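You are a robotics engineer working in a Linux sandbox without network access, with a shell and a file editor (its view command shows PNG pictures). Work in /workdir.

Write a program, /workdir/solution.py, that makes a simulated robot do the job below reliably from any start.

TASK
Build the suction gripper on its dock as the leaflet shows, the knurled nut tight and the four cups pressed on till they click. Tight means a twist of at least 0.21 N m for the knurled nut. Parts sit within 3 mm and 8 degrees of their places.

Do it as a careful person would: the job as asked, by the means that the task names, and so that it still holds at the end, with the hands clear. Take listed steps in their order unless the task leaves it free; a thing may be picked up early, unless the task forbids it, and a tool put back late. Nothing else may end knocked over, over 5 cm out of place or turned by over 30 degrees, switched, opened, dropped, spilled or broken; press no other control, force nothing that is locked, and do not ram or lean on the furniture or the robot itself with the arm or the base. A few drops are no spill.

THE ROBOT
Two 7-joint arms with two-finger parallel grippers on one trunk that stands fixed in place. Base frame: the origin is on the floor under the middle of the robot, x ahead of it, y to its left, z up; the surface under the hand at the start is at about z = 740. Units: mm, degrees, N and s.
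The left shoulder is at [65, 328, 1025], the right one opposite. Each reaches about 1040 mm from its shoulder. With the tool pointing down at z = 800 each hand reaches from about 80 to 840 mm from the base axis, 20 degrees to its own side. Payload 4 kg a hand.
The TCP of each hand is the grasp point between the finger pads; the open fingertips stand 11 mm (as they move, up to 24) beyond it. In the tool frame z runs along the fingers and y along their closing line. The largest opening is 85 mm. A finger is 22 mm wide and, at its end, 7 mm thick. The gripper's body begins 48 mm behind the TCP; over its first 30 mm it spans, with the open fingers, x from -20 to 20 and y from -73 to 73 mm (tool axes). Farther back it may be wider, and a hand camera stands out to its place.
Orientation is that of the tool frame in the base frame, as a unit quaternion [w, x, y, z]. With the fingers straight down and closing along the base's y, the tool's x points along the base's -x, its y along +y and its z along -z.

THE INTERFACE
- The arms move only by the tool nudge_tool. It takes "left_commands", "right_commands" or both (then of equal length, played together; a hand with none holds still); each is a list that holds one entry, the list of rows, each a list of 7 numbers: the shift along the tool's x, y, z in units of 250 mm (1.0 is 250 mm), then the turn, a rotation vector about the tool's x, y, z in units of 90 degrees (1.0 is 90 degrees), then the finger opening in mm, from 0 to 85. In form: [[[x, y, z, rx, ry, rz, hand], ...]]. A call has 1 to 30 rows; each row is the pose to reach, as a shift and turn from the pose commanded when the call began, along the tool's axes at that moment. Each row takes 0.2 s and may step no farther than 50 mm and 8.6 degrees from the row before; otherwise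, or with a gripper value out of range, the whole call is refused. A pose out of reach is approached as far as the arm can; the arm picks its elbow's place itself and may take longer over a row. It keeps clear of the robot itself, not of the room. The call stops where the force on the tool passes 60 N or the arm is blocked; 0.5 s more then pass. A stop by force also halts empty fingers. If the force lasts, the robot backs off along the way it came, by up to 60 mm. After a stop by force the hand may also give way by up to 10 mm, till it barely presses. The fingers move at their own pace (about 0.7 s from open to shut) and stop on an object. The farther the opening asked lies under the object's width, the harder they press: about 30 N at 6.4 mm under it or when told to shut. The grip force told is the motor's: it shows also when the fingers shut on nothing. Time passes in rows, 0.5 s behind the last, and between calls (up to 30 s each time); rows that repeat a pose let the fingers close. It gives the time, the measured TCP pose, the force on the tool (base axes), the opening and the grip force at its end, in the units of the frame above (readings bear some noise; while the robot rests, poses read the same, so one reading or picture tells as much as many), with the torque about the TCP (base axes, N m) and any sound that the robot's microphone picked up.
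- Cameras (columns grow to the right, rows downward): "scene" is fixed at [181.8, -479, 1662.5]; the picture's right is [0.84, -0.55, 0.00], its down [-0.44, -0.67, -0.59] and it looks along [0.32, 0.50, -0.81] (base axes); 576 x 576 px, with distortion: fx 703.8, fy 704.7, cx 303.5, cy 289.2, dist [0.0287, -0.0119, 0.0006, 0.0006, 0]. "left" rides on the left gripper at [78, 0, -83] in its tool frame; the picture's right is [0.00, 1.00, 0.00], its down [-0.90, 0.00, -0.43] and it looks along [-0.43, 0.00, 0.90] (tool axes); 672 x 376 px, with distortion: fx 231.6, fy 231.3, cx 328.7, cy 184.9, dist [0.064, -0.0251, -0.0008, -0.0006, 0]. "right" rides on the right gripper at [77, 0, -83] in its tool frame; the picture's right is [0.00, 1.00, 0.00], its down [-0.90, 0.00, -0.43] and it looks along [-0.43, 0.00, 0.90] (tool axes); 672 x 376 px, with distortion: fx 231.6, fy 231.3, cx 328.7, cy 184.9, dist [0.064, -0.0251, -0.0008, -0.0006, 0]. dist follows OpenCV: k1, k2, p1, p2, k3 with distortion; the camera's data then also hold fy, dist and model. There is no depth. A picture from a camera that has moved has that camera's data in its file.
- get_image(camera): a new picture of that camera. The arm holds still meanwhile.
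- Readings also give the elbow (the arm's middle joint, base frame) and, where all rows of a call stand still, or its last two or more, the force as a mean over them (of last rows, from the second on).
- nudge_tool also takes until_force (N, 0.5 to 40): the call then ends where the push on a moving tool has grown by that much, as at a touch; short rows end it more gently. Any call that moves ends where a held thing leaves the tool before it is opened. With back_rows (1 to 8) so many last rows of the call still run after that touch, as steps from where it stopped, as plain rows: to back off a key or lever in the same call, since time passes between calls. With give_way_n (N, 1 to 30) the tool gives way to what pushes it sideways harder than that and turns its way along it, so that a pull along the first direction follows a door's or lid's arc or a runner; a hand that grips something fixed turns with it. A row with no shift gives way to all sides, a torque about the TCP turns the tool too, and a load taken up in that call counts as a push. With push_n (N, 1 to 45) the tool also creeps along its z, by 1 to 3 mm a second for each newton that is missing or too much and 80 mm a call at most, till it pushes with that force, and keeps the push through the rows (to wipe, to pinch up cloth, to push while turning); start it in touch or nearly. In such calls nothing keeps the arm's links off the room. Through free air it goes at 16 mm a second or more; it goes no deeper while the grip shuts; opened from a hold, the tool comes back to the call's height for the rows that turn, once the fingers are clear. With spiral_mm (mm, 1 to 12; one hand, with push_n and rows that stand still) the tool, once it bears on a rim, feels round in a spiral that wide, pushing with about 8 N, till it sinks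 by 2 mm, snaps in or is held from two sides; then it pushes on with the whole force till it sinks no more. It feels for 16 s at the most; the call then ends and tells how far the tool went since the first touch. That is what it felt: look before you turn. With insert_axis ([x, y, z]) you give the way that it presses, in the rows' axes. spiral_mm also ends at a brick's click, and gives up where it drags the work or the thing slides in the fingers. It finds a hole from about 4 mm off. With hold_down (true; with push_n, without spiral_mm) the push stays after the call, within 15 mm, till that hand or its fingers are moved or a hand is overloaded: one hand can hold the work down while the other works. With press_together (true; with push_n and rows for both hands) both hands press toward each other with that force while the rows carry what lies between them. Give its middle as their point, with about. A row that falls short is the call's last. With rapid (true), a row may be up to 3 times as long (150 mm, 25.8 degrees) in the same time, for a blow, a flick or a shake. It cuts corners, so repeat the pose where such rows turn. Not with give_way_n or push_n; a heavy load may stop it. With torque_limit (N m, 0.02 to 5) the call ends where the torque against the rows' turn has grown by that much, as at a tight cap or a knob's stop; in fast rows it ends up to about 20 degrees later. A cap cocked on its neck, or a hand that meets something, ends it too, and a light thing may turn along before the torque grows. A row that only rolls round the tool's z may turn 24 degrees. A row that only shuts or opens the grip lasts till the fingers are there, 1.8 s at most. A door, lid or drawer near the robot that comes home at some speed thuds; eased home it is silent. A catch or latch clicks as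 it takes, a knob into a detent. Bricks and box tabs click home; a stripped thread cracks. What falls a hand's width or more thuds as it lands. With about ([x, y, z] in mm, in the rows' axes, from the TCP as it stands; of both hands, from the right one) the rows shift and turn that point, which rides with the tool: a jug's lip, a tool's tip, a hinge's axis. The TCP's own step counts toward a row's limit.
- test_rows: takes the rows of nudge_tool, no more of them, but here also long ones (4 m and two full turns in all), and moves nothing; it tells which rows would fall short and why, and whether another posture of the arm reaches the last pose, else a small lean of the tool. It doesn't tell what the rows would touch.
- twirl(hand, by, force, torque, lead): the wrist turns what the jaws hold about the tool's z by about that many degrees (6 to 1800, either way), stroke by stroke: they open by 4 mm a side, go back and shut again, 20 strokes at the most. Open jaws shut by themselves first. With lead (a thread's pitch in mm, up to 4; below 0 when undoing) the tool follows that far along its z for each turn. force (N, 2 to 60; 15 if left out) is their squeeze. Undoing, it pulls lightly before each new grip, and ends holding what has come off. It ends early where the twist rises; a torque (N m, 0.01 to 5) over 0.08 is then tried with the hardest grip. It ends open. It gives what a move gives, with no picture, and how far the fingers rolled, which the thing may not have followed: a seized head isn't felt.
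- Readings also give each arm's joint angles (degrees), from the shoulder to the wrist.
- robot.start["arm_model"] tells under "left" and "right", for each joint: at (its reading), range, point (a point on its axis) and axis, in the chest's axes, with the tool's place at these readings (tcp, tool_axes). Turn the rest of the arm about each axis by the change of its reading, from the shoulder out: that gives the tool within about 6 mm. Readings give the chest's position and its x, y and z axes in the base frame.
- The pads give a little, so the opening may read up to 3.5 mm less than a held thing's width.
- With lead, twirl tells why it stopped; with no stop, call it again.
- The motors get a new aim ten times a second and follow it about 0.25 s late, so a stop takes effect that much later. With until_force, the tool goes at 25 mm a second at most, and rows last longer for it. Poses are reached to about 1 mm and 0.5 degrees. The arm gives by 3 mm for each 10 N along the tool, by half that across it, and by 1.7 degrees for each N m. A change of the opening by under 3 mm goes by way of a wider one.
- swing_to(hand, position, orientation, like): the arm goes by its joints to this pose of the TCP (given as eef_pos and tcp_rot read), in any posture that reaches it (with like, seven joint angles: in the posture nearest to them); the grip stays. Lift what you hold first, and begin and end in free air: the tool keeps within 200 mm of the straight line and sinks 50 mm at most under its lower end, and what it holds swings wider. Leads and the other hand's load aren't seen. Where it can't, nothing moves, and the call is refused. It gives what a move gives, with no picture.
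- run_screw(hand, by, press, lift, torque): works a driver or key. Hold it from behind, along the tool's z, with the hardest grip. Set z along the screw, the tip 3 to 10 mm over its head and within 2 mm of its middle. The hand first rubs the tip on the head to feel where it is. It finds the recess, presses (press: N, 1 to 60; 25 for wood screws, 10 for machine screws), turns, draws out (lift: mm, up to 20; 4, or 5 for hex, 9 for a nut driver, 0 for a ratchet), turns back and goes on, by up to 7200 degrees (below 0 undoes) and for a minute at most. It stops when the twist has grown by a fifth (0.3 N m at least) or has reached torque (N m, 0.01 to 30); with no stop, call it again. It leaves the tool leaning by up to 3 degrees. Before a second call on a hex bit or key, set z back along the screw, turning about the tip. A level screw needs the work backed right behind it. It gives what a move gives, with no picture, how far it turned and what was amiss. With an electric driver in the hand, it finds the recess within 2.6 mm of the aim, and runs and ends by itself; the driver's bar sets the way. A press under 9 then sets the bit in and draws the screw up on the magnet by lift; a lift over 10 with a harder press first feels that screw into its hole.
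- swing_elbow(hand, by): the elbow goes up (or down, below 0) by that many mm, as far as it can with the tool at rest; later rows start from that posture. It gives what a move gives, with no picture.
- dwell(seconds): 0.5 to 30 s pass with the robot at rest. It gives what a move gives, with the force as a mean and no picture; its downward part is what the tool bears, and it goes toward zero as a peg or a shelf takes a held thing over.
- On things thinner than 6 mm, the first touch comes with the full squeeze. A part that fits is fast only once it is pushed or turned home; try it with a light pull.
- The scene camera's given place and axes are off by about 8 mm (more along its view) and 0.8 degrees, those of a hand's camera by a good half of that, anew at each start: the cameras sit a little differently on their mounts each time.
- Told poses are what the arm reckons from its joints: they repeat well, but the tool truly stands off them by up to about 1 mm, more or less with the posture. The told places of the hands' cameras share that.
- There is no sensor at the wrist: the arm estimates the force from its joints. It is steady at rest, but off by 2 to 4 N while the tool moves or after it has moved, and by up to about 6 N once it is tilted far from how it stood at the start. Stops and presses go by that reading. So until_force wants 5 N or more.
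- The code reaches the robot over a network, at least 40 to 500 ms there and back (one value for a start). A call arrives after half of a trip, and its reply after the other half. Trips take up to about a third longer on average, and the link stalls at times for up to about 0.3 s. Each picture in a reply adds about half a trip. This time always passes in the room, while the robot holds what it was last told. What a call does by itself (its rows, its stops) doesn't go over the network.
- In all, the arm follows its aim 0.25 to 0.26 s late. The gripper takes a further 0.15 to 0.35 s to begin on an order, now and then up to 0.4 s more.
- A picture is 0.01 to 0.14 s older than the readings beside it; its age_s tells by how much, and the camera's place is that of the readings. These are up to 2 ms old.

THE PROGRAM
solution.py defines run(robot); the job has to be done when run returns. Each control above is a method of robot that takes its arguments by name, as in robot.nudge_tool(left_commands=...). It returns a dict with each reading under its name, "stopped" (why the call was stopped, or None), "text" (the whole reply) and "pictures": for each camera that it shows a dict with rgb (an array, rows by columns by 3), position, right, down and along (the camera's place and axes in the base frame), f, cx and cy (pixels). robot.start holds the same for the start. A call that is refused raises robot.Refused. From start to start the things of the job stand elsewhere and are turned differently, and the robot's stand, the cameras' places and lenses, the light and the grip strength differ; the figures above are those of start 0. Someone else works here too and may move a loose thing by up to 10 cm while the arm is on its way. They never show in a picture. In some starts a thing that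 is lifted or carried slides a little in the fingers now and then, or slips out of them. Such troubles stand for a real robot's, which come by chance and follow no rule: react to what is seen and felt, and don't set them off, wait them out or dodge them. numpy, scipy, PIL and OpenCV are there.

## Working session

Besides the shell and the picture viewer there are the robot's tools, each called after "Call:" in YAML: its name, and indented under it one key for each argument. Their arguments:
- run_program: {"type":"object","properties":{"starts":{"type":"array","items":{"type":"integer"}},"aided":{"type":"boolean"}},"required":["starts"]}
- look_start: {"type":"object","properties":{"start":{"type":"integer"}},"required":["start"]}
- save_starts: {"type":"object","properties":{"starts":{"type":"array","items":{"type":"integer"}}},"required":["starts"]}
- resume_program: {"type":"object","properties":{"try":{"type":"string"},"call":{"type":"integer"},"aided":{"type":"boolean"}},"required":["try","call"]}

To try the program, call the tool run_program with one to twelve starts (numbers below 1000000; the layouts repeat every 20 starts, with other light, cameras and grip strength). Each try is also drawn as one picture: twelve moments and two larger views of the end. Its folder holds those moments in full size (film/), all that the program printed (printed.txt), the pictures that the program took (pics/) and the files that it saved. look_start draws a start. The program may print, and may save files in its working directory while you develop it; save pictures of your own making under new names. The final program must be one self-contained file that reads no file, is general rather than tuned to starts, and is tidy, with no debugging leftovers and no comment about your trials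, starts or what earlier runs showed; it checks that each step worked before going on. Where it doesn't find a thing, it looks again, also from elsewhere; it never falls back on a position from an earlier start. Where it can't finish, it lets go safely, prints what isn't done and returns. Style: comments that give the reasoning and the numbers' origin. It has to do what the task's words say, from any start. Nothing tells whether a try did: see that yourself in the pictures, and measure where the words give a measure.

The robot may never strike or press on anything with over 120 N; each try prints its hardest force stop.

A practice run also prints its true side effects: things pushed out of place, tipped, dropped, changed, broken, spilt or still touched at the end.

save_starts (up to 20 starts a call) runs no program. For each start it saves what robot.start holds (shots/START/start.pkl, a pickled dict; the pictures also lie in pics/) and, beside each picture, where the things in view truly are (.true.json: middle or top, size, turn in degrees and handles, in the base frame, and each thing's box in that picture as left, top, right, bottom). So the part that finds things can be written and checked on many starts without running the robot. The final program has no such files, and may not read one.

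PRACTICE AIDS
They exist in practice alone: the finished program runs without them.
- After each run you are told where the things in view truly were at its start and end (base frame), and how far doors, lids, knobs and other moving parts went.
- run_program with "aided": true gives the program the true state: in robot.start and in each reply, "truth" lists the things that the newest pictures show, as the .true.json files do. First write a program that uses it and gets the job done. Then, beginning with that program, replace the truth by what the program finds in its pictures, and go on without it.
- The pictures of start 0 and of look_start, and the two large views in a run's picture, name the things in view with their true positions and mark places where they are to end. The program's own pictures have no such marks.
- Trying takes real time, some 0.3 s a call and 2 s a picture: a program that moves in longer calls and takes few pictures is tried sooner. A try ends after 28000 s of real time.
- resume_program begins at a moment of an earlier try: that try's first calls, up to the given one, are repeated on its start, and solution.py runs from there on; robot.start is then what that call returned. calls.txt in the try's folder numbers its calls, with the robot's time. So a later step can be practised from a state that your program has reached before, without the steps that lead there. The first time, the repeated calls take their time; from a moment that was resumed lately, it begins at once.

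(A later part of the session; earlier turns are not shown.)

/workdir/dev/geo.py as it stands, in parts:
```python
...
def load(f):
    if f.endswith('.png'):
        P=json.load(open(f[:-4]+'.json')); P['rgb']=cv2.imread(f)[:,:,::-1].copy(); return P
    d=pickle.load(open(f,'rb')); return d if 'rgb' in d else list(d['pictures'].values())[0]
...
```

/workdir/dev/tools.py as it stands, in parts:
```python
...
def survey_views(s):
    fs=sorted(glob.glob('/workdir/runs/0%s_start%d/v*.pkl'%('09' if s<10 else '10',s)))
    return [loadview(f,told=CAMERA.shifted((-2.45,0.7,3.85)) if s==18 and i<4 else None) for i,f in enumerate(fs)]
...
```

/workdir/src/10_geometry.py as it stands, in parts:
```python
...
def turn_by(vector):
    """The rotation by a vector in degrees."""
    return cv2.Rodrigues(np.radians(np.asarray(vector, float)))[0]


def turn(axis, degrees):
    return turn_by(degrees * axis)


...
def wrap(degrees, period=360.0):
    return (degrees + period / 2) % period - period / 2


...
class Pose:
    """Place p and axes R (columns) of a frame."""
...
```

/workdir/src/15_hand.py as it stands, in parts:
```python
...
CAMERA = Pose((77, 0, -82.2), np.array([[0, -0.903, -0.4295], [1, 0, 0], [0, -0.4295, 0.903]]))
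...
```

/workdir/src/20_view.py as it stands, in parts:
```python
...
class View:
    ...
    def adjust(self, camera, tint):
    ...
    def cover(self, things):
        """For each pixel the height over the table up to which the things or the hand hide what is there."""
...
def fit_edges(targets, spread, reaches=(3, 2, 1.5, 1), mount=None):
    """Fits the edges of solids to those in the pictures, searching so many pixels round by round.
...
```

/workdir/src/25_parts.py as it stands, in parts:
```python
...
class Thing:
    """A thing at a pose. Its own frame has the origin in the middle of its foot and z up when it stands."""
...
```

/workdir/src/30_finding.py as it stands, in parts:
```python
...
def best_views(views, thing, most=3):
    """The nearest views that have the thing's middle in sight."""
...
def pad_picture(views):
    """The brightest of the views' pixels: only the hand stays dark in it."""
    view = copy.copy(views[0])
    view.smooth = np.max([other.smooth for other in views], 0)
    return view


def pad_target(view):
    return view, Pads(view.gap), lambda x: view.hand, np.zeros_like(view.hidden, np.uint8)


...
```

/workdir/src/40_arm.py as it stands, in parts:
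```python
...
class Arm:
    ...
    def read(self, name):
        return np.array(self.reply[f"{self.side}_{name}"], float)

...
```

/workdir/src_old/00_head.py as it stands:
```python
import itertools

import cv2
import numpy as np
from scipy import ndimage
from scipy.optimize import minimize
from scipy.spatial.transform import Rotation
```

```bash
cd /workdir && cat > dev/p3.py <<'E'
exec(open('/workdir/dev/tools.py').read())
cal=pickle.load(open('/workdir/tmp/cal.pkl','rb'))
for s in map(int,sys.argv[1:]):
    vs=survey_views(s); fx=[Thing(k,Pose(p,R)) for k,p,R in pickle.load(open('/workdir/tmp/fixed%d.pkl'%s,'rb'))]
    for side,w in(('left',vs[:4]),('right',vs[4:])):
        c=cal[s,side]; C=Pose(c[0],c[1])
        for v in w: v.adjust(C,c[2])
        pv=pad_picture(w); mount=lambda x:C*Pose(x[:3],turn_by(x[3:6]))
        T=[pad_target(pv)]
        for i,t in enumerate(fx):
            for v in best_views(w,t,4): T.append((v,t.solid,lambda x,i=i,t=t:Pose(t.pose.p+[x[6+3*i],x[7+3*i],x[12]],turn(Z,x[8+3*i])@t.pose.R),v.cover([u for u in fx if u is not t])))
        x,sup=fit_edges(T,[2,2,2,.6,.6,.6,5,5,2,5,5,2,3],(4,3,2,1.5,1,1),mount)
        for v in w+[pv]: v.camera=v.hand*mount(x)
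        s2=fit_edges([pad_target(pv)],[1e-3],(1,))[1]; d=fx[1].pose.p+[x[9],x[10],0]
        print(s,side,mount(x).p-CAMERA.p,x[3:6],'sup %.2f pad %.2f'%(sup,s2),'dock',wrap(d[:2]-[486.5,0],50),round(wrap(fx[1].yaw+x[11],90),2),'dz',x[12].round(2),flush=True)
E
(python3 dev/p3.py 0 1 2 3 4 5 6 7 8 9 > /tmp/a.txt 2>&1 &  python3 dev/p3.py 10 11 12 13 14 15 17 18 19 > /tmp/b.txt 2>&1; wait); cat /tmp/a.txt /tmp/b.txt | sed 's/array//g; s/np.float64//g'
```

```text
0 left [-7.64  4.33  1.35] [ 0.17 -0.3  -0.17] sup 0.73 pad 0.97 dock [0.2  0.83] -0.18 dz -0.22
0 right [ 2.23  1.85 -4.47] [-0.15 -0.07 -0.48] sup 0.75 pad 0.96 dock [0.08 1.31] 0.16 dz -0.91
1 left [-5.04  3.7  11.95] [-0.32  0.29  0.38] sup 0.66 pad 0.93 dock [-0.02  0.2 ] 0.16 dz -0.66
1 right [ 2.25 -3.28 -6.37] [ 0.31  0.18 -0.11] sup 0.67 pad 0.91 dock [-0.99  0.84] 0.12 dz 0.25
2 left [-2.64  2.08 -2.81] [-0.35  0.31 -0.1 ] sup 0.71 pad 0.95 dock [-0.06  0.93] 0.44 dz 0.0
2 right [ 2.08  1.57 -5.84] [-0.32 -0.17 -0.24] sup 0.67 pad 0.97 dock [0.07 0.28] -0.08 dz -0.64
3 left [ 1.74  2.57 -2.19] [ 0.56  0.29 -0.07] sup 0.70 pad 0.95 dock [0.99 1.7 ] 0.09 dz -1.07
3 right [ 4.75 -5.33 -1.84] [-0.14  0.3   0.08] sup 0.74 pad 0.96 dock [0.07 1.94] -0.06 dz -0.55
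4 left [-0.69  2.98  0.64] [-0.    0.73  0.21] sup 0.50 pad 0.90 dock [-0.44  0.81] 0.06 dz -0.51
4 right [-0.41  3.17 -7.85] [-0.19 -0.53 -0.26] sup 0.56 pad 0.95 dock [0.03 5.86] -0.26 dz -1.14
5 left [ 5.52 -0.92 -2.77] [-0.15 -0.04  0.  ] sup 0.66 pad 0.94 dock [ 0.87 -0.41] 0.03 dz -0.15
5 right [-0.84 -1.58 -3.63] [-0.12  0.23  0.09] sup 0.62 pad 0.94 dock [0.54 1.11] 0.17 dz -0.92
6 left [ 0.64  1.75 -3.65] [-0.32 -0.25  0.01] sup 0.68 pad 0.97 dock [1.25 1.21] -0.01 dz -0.82
6 right [-0.41  2.33 -3.36] [-0.07 -0.08 -0.31] sup 0.68 pad 0.95 dock [0.92 1.41] 0.26 dz -0.74
7 left [ 0.11 -0.63  5.04] [ 0.21 -0.15  0.62] sup 0.61 pad 0.91 dock [ 0.98 -0.09] -0.02 dz -0.95
7 right [-0.8  -0.43 -3.61] [0.23 0.18 0.16] sup 0.70 pad 0.98 dock [0.72 0.01] -0.2 dz -0.01
8 left [-1.4  -1.97 -1.58] [-0.06  0.23  0.06] sup 0.67 pad 0.96 dock [-0.72  1.02] 0.02 dz 0.33
8 right [ 1.73 -0.36  5.39] [ 0.06 -0.34  0.23] sup 0.74 pad 0.92 dock [1.14 2.1 ] 0.09 dz -0.46
9 left [-5.49 -2.02  3.67] [0.05 0.63 0.12] sup 0.64 pad 0.96 dock [-0.55 -0.02] -0.12 dz -0.24
9 right [-1.15 -3.33 -2.3 ] [0.23 0.29 0.45] sup 0.64 pad 0.95 dock [-0.68  1.01] 0.53 dz -1.08
10 left [ 4.13 -2.08 -1.44] [ 0.25 -0.07  0.33] sup 0.68 pad 0.93 dock [ 0.18 -0.15] 0.09 dz 0.78
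10 right [ 0.52 -1.31 -3.17] [-0.09 -0.08  0.47] sup 0.70 pad 0.93 dock [0.58 1.06] 0.03 dz -1.39
11 left [-3.54  1.18 11.34] [ 0.29 -0.16 -0.32] sup 0.76 pad 0.93 dock [ 0.8  -0.36] 0.05 dz -0.74
11 right [ 2.83 -1.49 -7.89] [-0.06 -0.21 -0.01] sup 0.68 pad 0.97 dock [ 1.26 -0.85] -0.02 dz -0.89
12 left [ 0.63 -2.08  7.36] [ 0.24 -0.18 -0.3 ] sup 0.60 pad 0.93 dock [-0.06 -0.68] -0.35 dz -0.73
12 right [ 1.   -3.97 -7.44] [-0.12 -0.17 -0.37] sup 0.72 pad 0.89 dock [-1.8   1.46] 0.31 dz -1.33
13 left [-3.86  6.21  4.45] [-0.37 -0.33 -0.59] sup 0.63 pad 0.96 dock [-0.19  0.44] -0.25 dz -0.72
13 right [ 0.29  3.53 -3.05] [-0.05  0.27 -0.24] sup 0.72 pad 0.95 dock [0.44 1.64] 0.1 dz -0.8
14 left [ 5.82  3.58 -2.86] [0.39 0.52 0.02] sup 0.61 pad 0.91 dock [0.22 1.98] 0.14 dz -1.04
14 right [ 1.14  1.56 -0.43] [0.25 0.08 0.4 ] sup 0.73 pad 0.97 dock [1.33 1.61] 0.03 dz -0.9
15 left [-2.82  0.48  0.84] [-0.34  0.02 -0.22] sup 0.72 pad 0.96 dock [1.12 0.76] 0.03 dz -1.28
15 right [-2.62 -0.   -0.52] [-0.23  0.16 -0.46] sup 0.72 pad 0.89 dock [ 1.49 -0.27] 0.01 dz -1.22
17 left [-3.13 -4.82  4.64] [-0.14 -0.33 -0.25] sup 0.70 pad 0.94 dock [-0.48  0.02] 0.11 dz 0.1
17 right [  3.56   0.56 -10.36] [ 0.12 -0.2  -0.28] sup 0.74 pad 0.84 dock [-1.08  0.9 ] 0.05 dz 0.01
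18 left [  2.62   0.78 -10.99] [-0.16 -0.18  0.22] sup 0.60 pad 0.91 dock [1.2  1.58] -0.09 dz 0.07
18 right [  3.49  -2.69 -10.87] [-0.31  0.55 -0.39] sup 0.68 pad 0.89 dock [0.52 1.04] 0.32 dz -1.9
19 left [-2.44 -1.45  9.52] [ 0.14 -0.06  0.37] sup 0.72 pad 0.94 dock [-0.01 -1.52] -0.02 dz -0.12
19 right [-1.49  0.88  2.  ] [ 0.48  0.08 -0.04] sup 0.71 pad 0.97 dock [-0.56  0.33] 0.06 dz -1.38
```

```bash
cd /workdir && ls -la . src dev && wc -l src/*.py && cat src/00_head.py src/10_geometry.py src/15_hand.py
```

```text
.:
total 68
drwxr-xr-x 10 agent agent  4096 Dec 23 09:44 .
drwxr-xr-x 22 root  root   4096 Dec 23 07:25 ..
drwxr-xr-x  2 agent agent  4096 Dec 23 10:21 dev
drwxr-xr-x  2 agent agent  4096 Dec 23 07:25 pics
drwxr-xr-x 29 agent agent  4096 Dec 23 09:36 runs
drwxr-xr-x 22 agent agent  4096 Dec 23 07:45 shots
-rw-r--r--  1 agent agent 25618 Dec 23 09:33 solution.py
drwxr-xr-x  2 agent agent  4096 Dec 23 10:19 src
drwxr-xr-x  2 agent agent  4096 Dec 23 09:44 src_old
drwxr-xr-x  3 agent agent  4096 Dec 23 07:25 start0
drwxr-xr-x  2 agent agent  4096 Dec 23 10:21 tmp

dev:
total 80
drwxr-xr-x  2 agent agent 4096 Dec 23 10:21 .
drwxr-xr-x 10 agent agent 4096 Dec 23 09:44 ..
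-rwxr-xr-x  1 agent agent  347 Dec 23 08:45 build.sh
-rw-r--r--  1 agent agent 1226 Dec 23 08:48 dbg.py
-rw-r--r--  1 agent agent 3053 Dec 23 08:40 dims.py
-rw-r--r--  1 agent agent  806 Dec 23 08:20 e1.py
-rw-r--r--  1 agent agent  550 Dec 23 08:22 e2.py
-rw-r--r--  1 agent agent 1105 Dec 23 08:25 e3.py
-rw-r--r--  1 agent agent 1308 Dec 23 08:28 e4.py
-rw-r--r--  1 agent agent 2675 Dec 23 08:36 geo.py
-rw-r--r--  1 agent agent 3689 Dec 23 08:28 lib0.py
-rw-r--r--  1 agent agent  999 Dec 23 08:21 mont.py
-rw-r--r--  1 agent agent  717 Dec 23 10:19 p1.py
-rw-r--r--  1 agent agent  655 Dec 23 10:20 p2.py
-rw-r--r--  1 agent agent 1079 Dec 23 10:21 p3.py
-rw-r--r--  1 agent agent  627 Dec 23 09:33 s1.py
-rw-r--r--  1 agent agent 2533 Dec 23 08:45 t1.py
-rw-r--r--  1 agent agent 2591 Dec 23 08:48 t2.py
-rw-r--r--  1 agent agent 2994 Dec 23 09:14 t3.py
-rw-r--r--  1 agent agent 2395 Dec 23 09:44 tools.py

src:
total 64
drwxr-xr-x  2 agent agent  4096 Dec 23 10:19 .
drwxr-xr-x 10 agent agent  4096 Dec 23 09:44 ..
-rw-r--r--  1 agent agent   250 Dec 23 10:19 00_head.py
-rw-r--r--  1 agent agent  7700 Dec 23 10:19 10_geometry.py
-rw-r--r--  1 agent agent  1449 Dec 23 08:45 15_hand.py
-rw-r--r--  1 agent agent  9138 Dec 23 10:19 20_view.py
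-rw-r--r--  1 agent agent  3939 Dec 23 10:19 25_parts.py
-rw-r--r--  1 agent agent 12938 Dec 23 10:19 30_finding.py
-rw-r--r--  1 agent agent  5846 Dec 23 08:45 40_arm.py
   11 src/00_head.py
  203 src/10_geometry.py
   29 src/15_hand.py
  180 src/20_view.py
   76 src/25_parts.py
  246 src/30_finding.py
  120 src/40_arm.py
  865 total
import copy
import itertools
from collections import Counter, namedtuple
from functools import cached_property

import cv2
import numpy as np
from scipy import ndimage
from scipy.optimize import minimize
from scipy.spatial.transform import Rotation

# ---------------------------------------------------------------- geometry

X, Y, Z = np.eye(3)


def turn_by(vector):
    """The rotation by a vector in degrees."""
    return cv2.Rodrigues(np.radians(np.asarray(vector, float)))[0]


def turn(axis, degrees):
    return turn_by(degrees * axis)


def turn_between(a, b):
    """Rotation vector in degrees, in a's axes, that takes the axes a to the axes b."""
    return Rotation.from_matrix(a.T @ b).as_rotvec(degrees=True)


def norm(v):
    return float(np.linalg.norm(v))


def unit(v):
    v = np.asarray(v, float)
    return v / np.maximum(np.linalg.norm(v, axis=-1, keepdims=True), 1e-9)


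def heading(v):
    return float(np.degrees(np.arctan2(v[1], v[0])))


def towards(degrees):
    return np.array([np.cos(np.radians(degrees)), np.sin(np.radians(degrees)), 0.0])


def wrap(degrees, period=360.0):
    return (degrees + period / 2) % period - period / 2


def apart(a, b):
    """Distance in the table's plane."""
    return norm(np.subtract(a[:2], b[:2]))


def at_height(p, z):
    return np.array([p[0], p[1], z], float)


class Pose:
    """Place p and axes R (columns) of a frame."""

    def __init__(self, p, R=np.eye(3)):
        self.p, self.R = np.array(p, float), np.array(R, float)

    def __call__(self, points):
        return np.asarray(points, float) @ self.R.T + self.p

    def __mul__(self, other):
        return Pose(self(other.p), self.R @ other.R)

    def local(self, points):
        return (np.asarray(points, float) - self.p) @ self.R

    def inverse(self):
        return Pose(-self.p @ self.R, self.R.T)

    def shifted(self, by):
        return Pose(self.p + by, self.R)

    @property
    def axis(self):
        return self.R[:, 2]

    @property
    def yaw(self):
        return heading(self.R[:, 0])

    @property
    def tilt(self):
        return float(np.degrees(np.arccos(np.clip(self.R[2, 2], -1, 1))))


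def segment_points(a, b, step):
    a, b = np.asarray(a, float), np.asarray(b, float)
    n = max(1, int(norm(b - a) / step))
    return a + np.outer((np.arange(n) + 0.5) / n, b - a), np.tile(unit(b - a), (n, 1))


class Lathe:
    """A turned body about a line along z; outer and bore are lists of (z, radius)."""

    def __init__(self, outer, bore=(), at=(0, 0), hollow=False):
        self.outer, self.bore = np.array(outer, float), np.array(bore, float).reshape(-1, 2)
        self.at, self.hollow = at_height(at, 0), hollow

    def inside(self, points, grow=0.0):
        r = np.hypot(points[..., 0] - self.at[0], points[..., 1] - self.at[1])
        z = points[..., 2]
        found = (z > self.outer[0, 0] - grow) & (z < self.outer[-1, 0] + grow)
        found &= r < np.interp(z, *self.outer.T) + grow
        if len(self.bore):
            found &= r > np.interp(z, *self.bore.T, left=-99) - grow
        return found

    def rings(self, profile, step):
        for z, r in profile:
            a = np.linspace(0, 2 * np.pi, max(12, int(2 * np.pi * r / step)), endpoint=False)
            yield (self.at + np.c_[r * np.cos(a), r * np.sin(a), np.full_like(a, z)],
                   np.c_[-np.sin(a), np.cos(a), np.zeros_like(a)])

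    def edges(self, eye, step):
        """Points and tangents of the rims, and of the lines where the walls turn from the eye."""
        yield from self.rings(np.vstack([self.outer, self.bore]), step)
        eye = eye - self.at
        for (z0, r0), (z1, r1) in zip(self.outer, self.outer[1:]):
            if z1 - z0 > 1.5:
                c = (r0 + (r1 - r0) / (z1 - z0) * (eye[2] - z0)) / max(norm(eye[:2]), 1e-6)
                if abs(c) < 1:
                    for side in (-1, 1):
                        out = towards(heading(eye) + side * np.degrees(np.arccos(c)))
                        yield segment_points(self.at + r0 * out + z0 * Z, self.at + r1 * out + z1 * Z, step)

    def hulls(self):
        """Corner points of convex pieces that make up the body (its bore left out)."""
        rings = [p for p, _ in self.rings(self.outer, self.outer[:, 1].max() / 4)]
        return [np.vstack(pair) for pair in zip(rings, rings[1:])]

    def skin(self, step):
        """Points all over the outside."""
        ends = np.interp(self.outer[[0, -1], 0], *self.bore.T, left=0) if len(self.bore) else (0, 0)
        profile = np.vstack([(self.outer[0, 0], ends[0]), self.outer, (self.outer[-1, 0], ends[1])])
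        dense = [np.linspace(a, b, 1 + int(norm(b - a) / step), endpoint=False)
                 for a, b in zip(profile, profile[1:])]
        return np.vstack([points for points, _ in self.rings(np.vstack(dense), step)])


class Block:
    """A box between two corners."""

    def __init__(self, low, high, hollow=False):
        self.low, self.high, self.hollow = np.array(low, float), np.array(high, float), hollow
        self.corners = np.array(list(itertools.product(*zip(low, high))), float)

    def inside(self, points, grow=0.0):
        return np.all((points > self.low - grow) & (points < self.high + grow), axis=-1)

    def edges(self, eye, step):
        for a, b in itertools.combinations(self.corners, 2):
            if np.count_nonzero(a != b) == 1:
                yield segment_points(a, b, step)

    def hulls(self):
        return [self.corners]

    def skin(self, step):
        lines = [np.linspace(a, b, 2 + int((b - a) / step)) for a, b in zip(self.low, self.high)]
        points = np.stack(np.meshgrid(*lines), -1).reshape(-1, 3)
        return points[np.any((points == self.low) | (points == self.high), 1)]


class Solid:
    """A shape made of turned bodies and boxes, in its own frame. Hollow pieces are cut out of it."""

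    def __init__(self, *pieces):
        self.pieces = pieces
        filled = [piece for piece in pieces if not piece.hollow]
        self.hulls = [hull for piece in filled for hull in piece.hulls()]
        self.points = np.vstack(self.hulls)
        low, high = self.points.min(0), self.points.max(0)
        self.middle, self.height, self.span = (low + high) / 2, high[2], norm(high - low)
        self.skin = np.vstack([piece.skin(np.clip(self.span / 45, 3.5, 12)) for piece in filled])

    def inside(self, points, grow=0.0):
        found = np.zeros(points.shape[:-1], bool)
        for piece in self.pieces:
            if piece.hollow:
                found &= ~piece.inside(points, -grow)
            else:
                found |= piece.inside(points, grow)
        return found

    def hides(self, points, eye):
        """Which of the points the solid hides from the eye (all in the solid's frame)."""
        way = unit(eye - points)
        first = np.maximum(np.sum((self.middle - points) * way, 1) - self.span / 2, 0)
        steps = np.r_[0.5, 1.0, np.arange(1.6, self.span, max(1.5, self.span / 60))]
        along = first[:, None] + steps
        return self.inside(points[:, None] + along[..., None] * way[:, None], -0.12).any(1)

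    def visible_edges(self, eye, step):
        points, tangents = map(np.vstack, zip(*(e for piece in self.pieces for e in piece.edges(eye, step))))
        # A true edge has material on well under half of the ways round it.
        a = unit(np.cross(tangents, [0.31, 0.23, 0.92]))
        b = np.cross(tangents, a)
        angles = np.linspace(0, 2 * np.pi, 16, endpoint=False)[:, None, None]
        filled = self.inside(points + 0.3 * (np.cos(angles) * a + np.sin(angles) * b)).mean(0)
        keep = (filled > 0.05) & (filled < 0.9) & ~self.hides(points, eye)
        flat = np.abs(filled - 0.5) < 0.04
        if len(self.pieces) > 1:
            # Where two pieces lie flush there is no edge to see.
            keep &= ~(flat & (np.abs(tangents[:, 2]) < 0.01))
        return points[keep], tangents[keep]
# ---------------------------------------------------------------- the hand's shape

CAMERA = Pose((77, 0, -82.2), np.array([[0, -0.903, -0.4295], [1, 0, 0], [0, -0.4295, 0.903]]))


def fingertips(gap):
    """How far the tips stand beyond the TCP: 11 mm when open; they swing on 57.5 mm links."""
    return float(11 + np.sqrt(57.5 ** 2 - (min(gap, 85) / 2 - 5.5) ** 2) - 44)


def finger_boxes(gap):
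    """The two fingers from the tips back to the knuckles, as boxes in the tool's frame."""
    half, tip = gap / 2, fingertips(gap)
    boxes = []
    for wide, thick, back, front in ((11, 7.5, 38, 0), (9, 14, 38, 6), (19, 17, 62, 37), (15, 34, 80, 40)):
        boxes.append(((-wide, half, tip - back), (wide, half + thick, tip - front)))
        boxes.append(((-wide, -half - thick, tip - back), (wide, -half, tip - front)))
    return boxes


def hand_boxes(gap):
    """The whole hand: fingers, links, body, wrist, the box on its back and the two cameras."""
    near, far = max(56, gap / 2 + 20), max(68, gap / 2 + 32)
    return np.array(finger_boxes(gap) + [
        ((-15, gap / 2, -50), (15, near, -32)), ((-15, -near, -50), (15, -gap / 2, -32)),
        ((-20, -far, -104), (20, far, -48)), ((-38, -40, -190), (38, 40, -104)),
        ((-46, -46, -350), (46, 46, -190)), ((-57, -21, -122), (-29, 21, -84)),
        ((63, -25, -118), (92, 25, -84)), ((38, -25, -128), (101, 25, -98)),
        ((38, -46, -178), (85, 46, -135))], float)
```

```bash
cd /workdir && cat src/20_view.py src/25_parts.py
```

```text
# ---------------------------------------------------------------- pictures

EDGE_SLOPE = 10.0  # colour change per pixel that counts as half clear; the grain gives 2 to 5


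def told_pose(picture):
    u, _, vt = np.linalg.svd(np.array([picture[k] for k in ("right", "down", "along")], float).T)
    return Pose(picture["position"], u @ vt)


def tints(rgb):
    """Red over blue and green over both, as logarithms, which shadows leave as they are."""
    red, green, blue = np.moveaxis(np.log(cv2.GaussianBlur(np.float32(rgb), (0, 0), 1.0) + 4), -1, 0)
    return np.dstack([red - blue, green - (red + blue) / 2])


def ramp(value, zero, one):
    return np.clip((value - zero) / (one - zero), 0, 1)


class View:
    """One picture of a hand's camera. camera is its pose in the hand, tint the table's in that camera."""

    def __init__(self, picture, hand, gap, camera, tint):
        self.rgb = np.asarray(picture["rgb"])
        self.size = np.array(self.rgb.shape[1::-1])
        self.focal = np.array([picture["f"], picture.get("fy", picture["f"])], float)
        self.centre = np.array([picture["cx"], picture["cy"]], float)
        self.dist = np.array(picture.get("dist", np.zeros(5)), float)
        self.hand, self.gap = hand, gap
        self.smooth = cv2.GaussianBlur(np.float32(self.rgb), (0, 0), 0.7)
        self.adjust(camera, tint)

    def adjust(self, camera, tint):
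        self.camera = self.hand * camera
        boxes = hand_boxes(self.gap)[:10].tolist() + [((-20, -74, -75), (20, 74, -48))]
        self.hidden = grown(self.paint([self.hand(Block(*box).corners) for box in boxes]), 2)
        self.painted = {}
        # Against the green table, (warm, green) is (-0.74, 0) for the cups, (0.85, -0.39) for the
        # retainer, (0.78, -0.12) for the ring, (0.8, 0.08) for the filters, (0, -0.09) for anything grey.
        warm, green = np.moveaxis(tints(self.rgb) - np.float32(tint), -1, 0)
        hue, warmth = green / np.maximum(warm, 0.1), ramp(warm, 0.2, 0.55)
        plain = ramp(np.abs(warm), 0.25, 0.12)
        self.colours = {"blue": ramp(warm, -0.2, -0.5), "red": warmth * ramp(hue, -0.25, -0.35),
                        "orange": warmth * ramp(hue, -0.35, -0.25) * ramp(hue, -0.03, -0.09),
                        "bronze": warmth * ramp(hue, -0.11, -0.04),
                        "grey": plain * ramp(green, -0.02, -0.065), "green": plain * ramp(green, -0.05, -0.02)}

    @property
    def eye(self):
        return self.camera.p

    def pixels(self, points):
        """Pixels of points that are given in the camera's frame."""
        depth = np.maximum(points[..., 2], 1.0)
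        x, y = points[..., 0] / depth, points[..., 1] / depth
        # The lens's formula folds back outside the picture, so it is held at the corners' value.
        r2 = np.minimum(x * x + y * y, 2.8)
        k1, k2, p1, p2, k3 = self.dist
        radial = 1 + r2 * (k1 + r2 * (k2 + r2 * k3))
        return np.stack([x * radial + 2 * p1 * x * y + p2 * (r2 + 2 * x * x),
                         y * radial + 2 * p2 * x * y + p1 * (r2 + 2 * y * y)], -1) * self.focal + self.centre

    def project(self, points):
        return self.pixels(self.camera.local(points))

    def on_level(self, uv, z):
        """Where the pixels' rays meet the height z."""
        uv = np.asarray(uv, float)
        xy = (uv - self.centre) / self.focal
        for _ in range(6):
            xy = xy + (uv - self.pixels(np.append(xy, np.ones_like(xy[..., :1]), -1) * 100)) / self.focal
        rays = np.append(xy, np.ones_like(xy[..., :1]), -1) @ self.camera.R.T
        return self.eye + rays * ((z - self.eye[2]) / np.minimum(rays[..., 2:], -0.02))

    def holds(self, uv, margin=2):
        return np.all((uv >= margin) & (uv <= self.size - 1 - margin), axis=-1)

    def pixel_size(self, point):
        """Millimetres to a pixel there."""
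        return max(self.camera.local(point)[2], 40) / self.focal[0]

    def paint(self, hulls, corner=(0, 0), size=None):
        """Convex pieces, each as the height of its top over the table, in the picture or a window of it."""
        image = np.zeros(tuple((self.size if size is None else size)[::-1]), np.uint8)
        uv = (np.clip(self.project(np.vstack(hulls)) - corner, -9000, 9000) * 16).astype(np.int32)
        outlines = np.split(uv, np.cumsum([len(hull) for hull in hulls])[:-1])
        tops = np.clip([hull[:, 2].max() - TABLE for hull in hulls], 1, 254)
        for i in np.argsort(tops):
            cv2.fillConvexPoly(image, cv2.convexHull(outlines[i]), int(tops[i]), shift=4)
        return image

    def cover(self, things):
        """For each pixel the height over the table up to which the things or the hand hide what is there."""
        cover = np.uint8(self.hidden) * 255
        for thing in things:
            if thing not in self.painted:
                self.painted[thing] = cv2.dilate(self.paint(thing.hulls), np.ones((3, 3), np.uint8))
            cover = np.maximum(cover, self.painted[thing])
        return cover


def grown(mask, pixels):
    return cv2.dilate(np.uint8(mask), cv2.getStructuringElement(cv2.MORPH_ELLIPSE, (2 * pixels + 1,) * 2)) > 0


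def window(image, corner, size, outside=0):
    return cv2.warpAffine(np.float32(image), np.float32([[1, 0, -corner[0]], [0, 1, -corner[1]]]),
                          (int(size[0]), int(size[1])), flags=cv2.INTER_NEAREST, borderValue=outside)


def sample(image, uv):
    """The image's values at pixels (rows by columns by 2), interpolated."""
    uv = np.clip(uv, -2000, 2000).astype(np.float32)
    return cv2.remap(image, uv[..., 0], uv[..., 1], cv2.INTER_LINEAR, borderMode=cv2.BORDER_REPLICATE)


# ---------------------------------------------------------------- fitting edges


def drawn_edges(view, solid, pose, cover):
    """Visible edge points of a solid (in its own frame), with their pixels and normals there."""
    step = max(0.8, 1.5 * view.pixel_size(pose(solid.middle)), solid.span / 110)
    points, tangents = solid.visible_edges(pose.local(view.eye), step)
    uv = view.project(pose(points))
    along = view.project(pose(points + 0.2 * tangents)) - uv
    keep = view.holds(uv, 4) & (view.camera.local(pose(points))[:, 2] > 20)
    keep &= np.linalg.norm(along, axis=1) > 0.03 / step
    column, row = np.round(uv[keep]).astype(int).T
    keep[keep] = cover[row, column] < np.clip(pose(points[keep])[:, 2] - TABLE + 2, 1, 255)
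    return points[keep], uv[keep], unit(along[keep] @ [[0, 1], [-1, 0]])


def nearest_edges(view, uv, normals, reach):
    """For each point the likeliest edge along its normal: how far off in pixels, and how clear."""
    t = np.arange(-np.ceil(reach) - 1, np.ceil(reach) + 1.1, 0.5)
    profile = sample(view.smooth, uv[:, None] + t[:, None] * normals[:, None])
    slope = np.linalg.norm(profile[:, 2:] - profile[:, :-2], axis=2)
    before, here, after = slope[:, :-2], slope[:, 1:-1], slope[:, 2:]
    clear = here ** 2 / (here ** 2 + EDGE_SLOPE ** 2) * ((here >= before) & (here > after))
    best = np.argmax(clear * np.exp(-0.5 * (1.5 * t[2:-2] / reach) ** 2), 1)
    pick = np.arange(len(uv)), best
    bend = np.minimum(before[pick] - 2 * here[pick] + after[pick], -1e-3)
    return t[2:-2][best] + np.clip(0.25 * (before[pick] - after[pick]) / bend, -0.3, 0.3), clear[pick]


def fit_edges(targets, spread, reaches=(3, 2, 1.5, 1), mount=None):
    """Fits the edges of solids to those in the pictures, searching so many pixels round by round.

    A target is (view, solid, place, cover): place(x) is the solid's pose, cover what may hide it.
    mount(x), if given, is the camera's pose in the hand. x starts at 0 and is expected within spread.
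    Returns x and the share of the drawn edges that the pictures bear out.
    """
    x, spread = np.zeros(len(spread)), np.asarray(spread, float)

    def camera(view, x):
        return view.hand * mount(x) if mount else view.camera

    def misses(x):
        return np.concatenate([np.sum((view.pixels(camera(view, x).local(place(x)(points))) - goal) * normals, 1)
                               for view, place, points, goal, normals, _ in marks])

    for reach in reaches:
        marks = []
        for view, solid, place, cover in targets:
            view.camera = camera(view, x)
            points, uv, normals = drawn_edges(view, solid, place(x), cover)
            if len(points) >= 8:
                off, clear = nearest_edges(view, uv, normals, reach)
                marks.append((view, place, points, uv + off[:, None] * normals, normals, clear))
        if not marks:
            return x, 0.0
        clear, miss = np.concatenate([mark[-1] for mark in marks]), misses(x)
        slopes = np.stack([misses(x + step) - miss for step in np.diag(spread / 100)], 1) * 100 / spread
        for _ in range(6):
            weight = clear / (1 + (miss / (0.35 * reach)) ** 2)
            step = np.linalg.solve((slopes.T * weight) @ slopes + np.diag(1 / spread ** 2),
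                                   (slopes.T * weight) @ miss + x / spread ** 2)
            x, miss = x - step, miss - slopes @ step
    return x, float(np.mean(clear * (np.abs(miss) < 0.8)))
# ---------------------------------------------------------------- the things, measured in close pictures

TABLE = 740.0
PORTS = [52.0 * towards(a) for a in (0, 90, 180, 270)]


def cross_arms(half_width, inner, outer, height):
    return [Block((inner, -half_width, 0), (outer, half_width, height)),
            Block((-outer, -half_width, 0), (-inner, half_width, height)),
            Block((-half_width, inner, 0), (half_width, outer, height)),
            Block((-half_width, -outer, 0), (half_width, -inner, height))]


SHAPES = {
    "dock": Solid(Block((-55, -55, 0), (55, 55, 10)), Lathe([(10, 38), (22, 38)]),
                  Lathe([(22, 16), (86, 16), (88, 14)]), Block((-9.2, -9.2, 88), (9.2, 9.2, 100)),
                  Lathe([(100, 4.7), (162, 4.7)])),
    "board": Solid(Block((-135.5, -88, 0), (135.5, 88, 14)),
                   *[Lathe([(14, 2.5), (22, 2.5)], at=(x, 60.5)) for x in (-99, -33, 33, 99)],
                   *[Lathe([(2, 8.6), (14, 8.6)], at=(x, -4), hollow=True) for x in (-99, -33, 33, 99)]),
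    "leaflet": Solid(Block((0, -215, 0), (2, 215, 305))),
    "sleeve": Solid(Lathe([(0, 25), (46, 25)], [(0, 16.6), (46, 16.6)])),
    "ring": Solid(Lathe([(0, 27), (18.7, 27)], [(0, 16.7), (17.5, 16.7), (18.7, 18)])),
    "manifold": Solid(Lathe([(0, 21), (32, 21)]), *cross_arms(10.5, 15, 41, 31.4),
                      *[Lathe([(0, 15.2), (32, 15.2)], [(5, 8.7), (30, 8.7), (32, 10.6)], at) for at in PORTS],
                      Block((-9.7, -9.7, -1), (9.7, 9.7, 32), hollow=True)),
    "filter": Solid(Lathe([(0, 8), (18, 8)])),
    "stem": Solid(Lathe([(0, 7.9), (8, 7.9), (8, 11.6), (16, 11.6), (16, 7), (38, 7), (38, 4.5), (48, 4.5),
                         (50, 3)], [(0, 2.3), (50, 2.3)])),
    "retainer": Solid(Lathe([(0, 14.1), (17.5, 14.1)], [(0, 5.7), (17.5, 5.7)]), *cross_arms(7.9, 10, 42, 5),
                      *[Lathe([(0, 14.5), (5, 14.5)], [(0, 8.3), (5, 8.3)], at) for at in PORTS]),
    "nut": Solid(Lathe([(0, 15.5), (14.6, 15.5)], [(0, 5.3), (14.6, 5.3)])),
    "cup": Solid(Lathe([(0, 10.6), (14, 10.6), (17, 18), (21, 12.5), (24.8, 18.2), (29, 12.5), (35.5, 20.5)],
                       [(0, 4.2), (30.5, 4.2), (35.5, 20)])),
}

# Colour, how many there are, and the tilts at which one can rest: those of its outline's straight sides.
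Look = namedtuple("Look", "colour count tilts")
LOOKS = {
    "board": Look("grey", 1, (0,)), "dock": Look("grey", 1, (0,)), "leaflet": Look("grey", 1, (34,)),
    "sleeve": Look("grey", 1, (0, 90)), "ring": Look("orange", 1, (0, 90)), "manifold": Look("grey", 1, (0,)),
    "filter": Look("bronze", 4, (0, 90)), "stem": Look("grey", 4, (0, 102.5)), "retainer": Look("red", 1, (0,)),
    "nut": Look("grey", 1, (0, 90)), "cup": Look("blue", 4, (0, 66.5, 82.3, 180)),
}
ROUND = ("sleeve", "ring", "filter", "stem", "nut", "cup")
EITHER_WAY_UP = ("sleeve", "ring", "filter", "nut")


class Thing:
    """A thing at a pose. Its own frame has the origin in the middle of its foot and z up when it stands."""

    def __init__(self, kind, pose):
        self.kind, self.pose, self.solid, self.colour = kind, pose, SHAPES[kind], LOOKS[kind].colour
        self.middle = pose(self.solid.middle)
        self.hulls = [pose(hull) for hull in self.solid.hulls]
        self.points = np.vstack(self.hulls)
        self.foot, self.top = self.points[:, 2].min(), self.points[:, 2].max()
        self.stands = pose.tilt < 20
        self.lies = 20 <= pose.tilt < 160

    @cached_property
    def skin(self):
        return self.pose(self.solid.skin)

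    @property
    def yaw(self):
        return heading(self.pose.R[:, 1]) - 90


def resting(solid, middle, R, level):
    """The pose with these axes in which the solid rests on the level with its middle over the point."""
    return Pose(at_height(middle[:2] - (R @ solid.middle)[:2], level - (solid.points @ R[2]).min()), R)


def tipped(yaw, tilt):
    return turn(Z, yaw) @ turn(Y, tilt)
```

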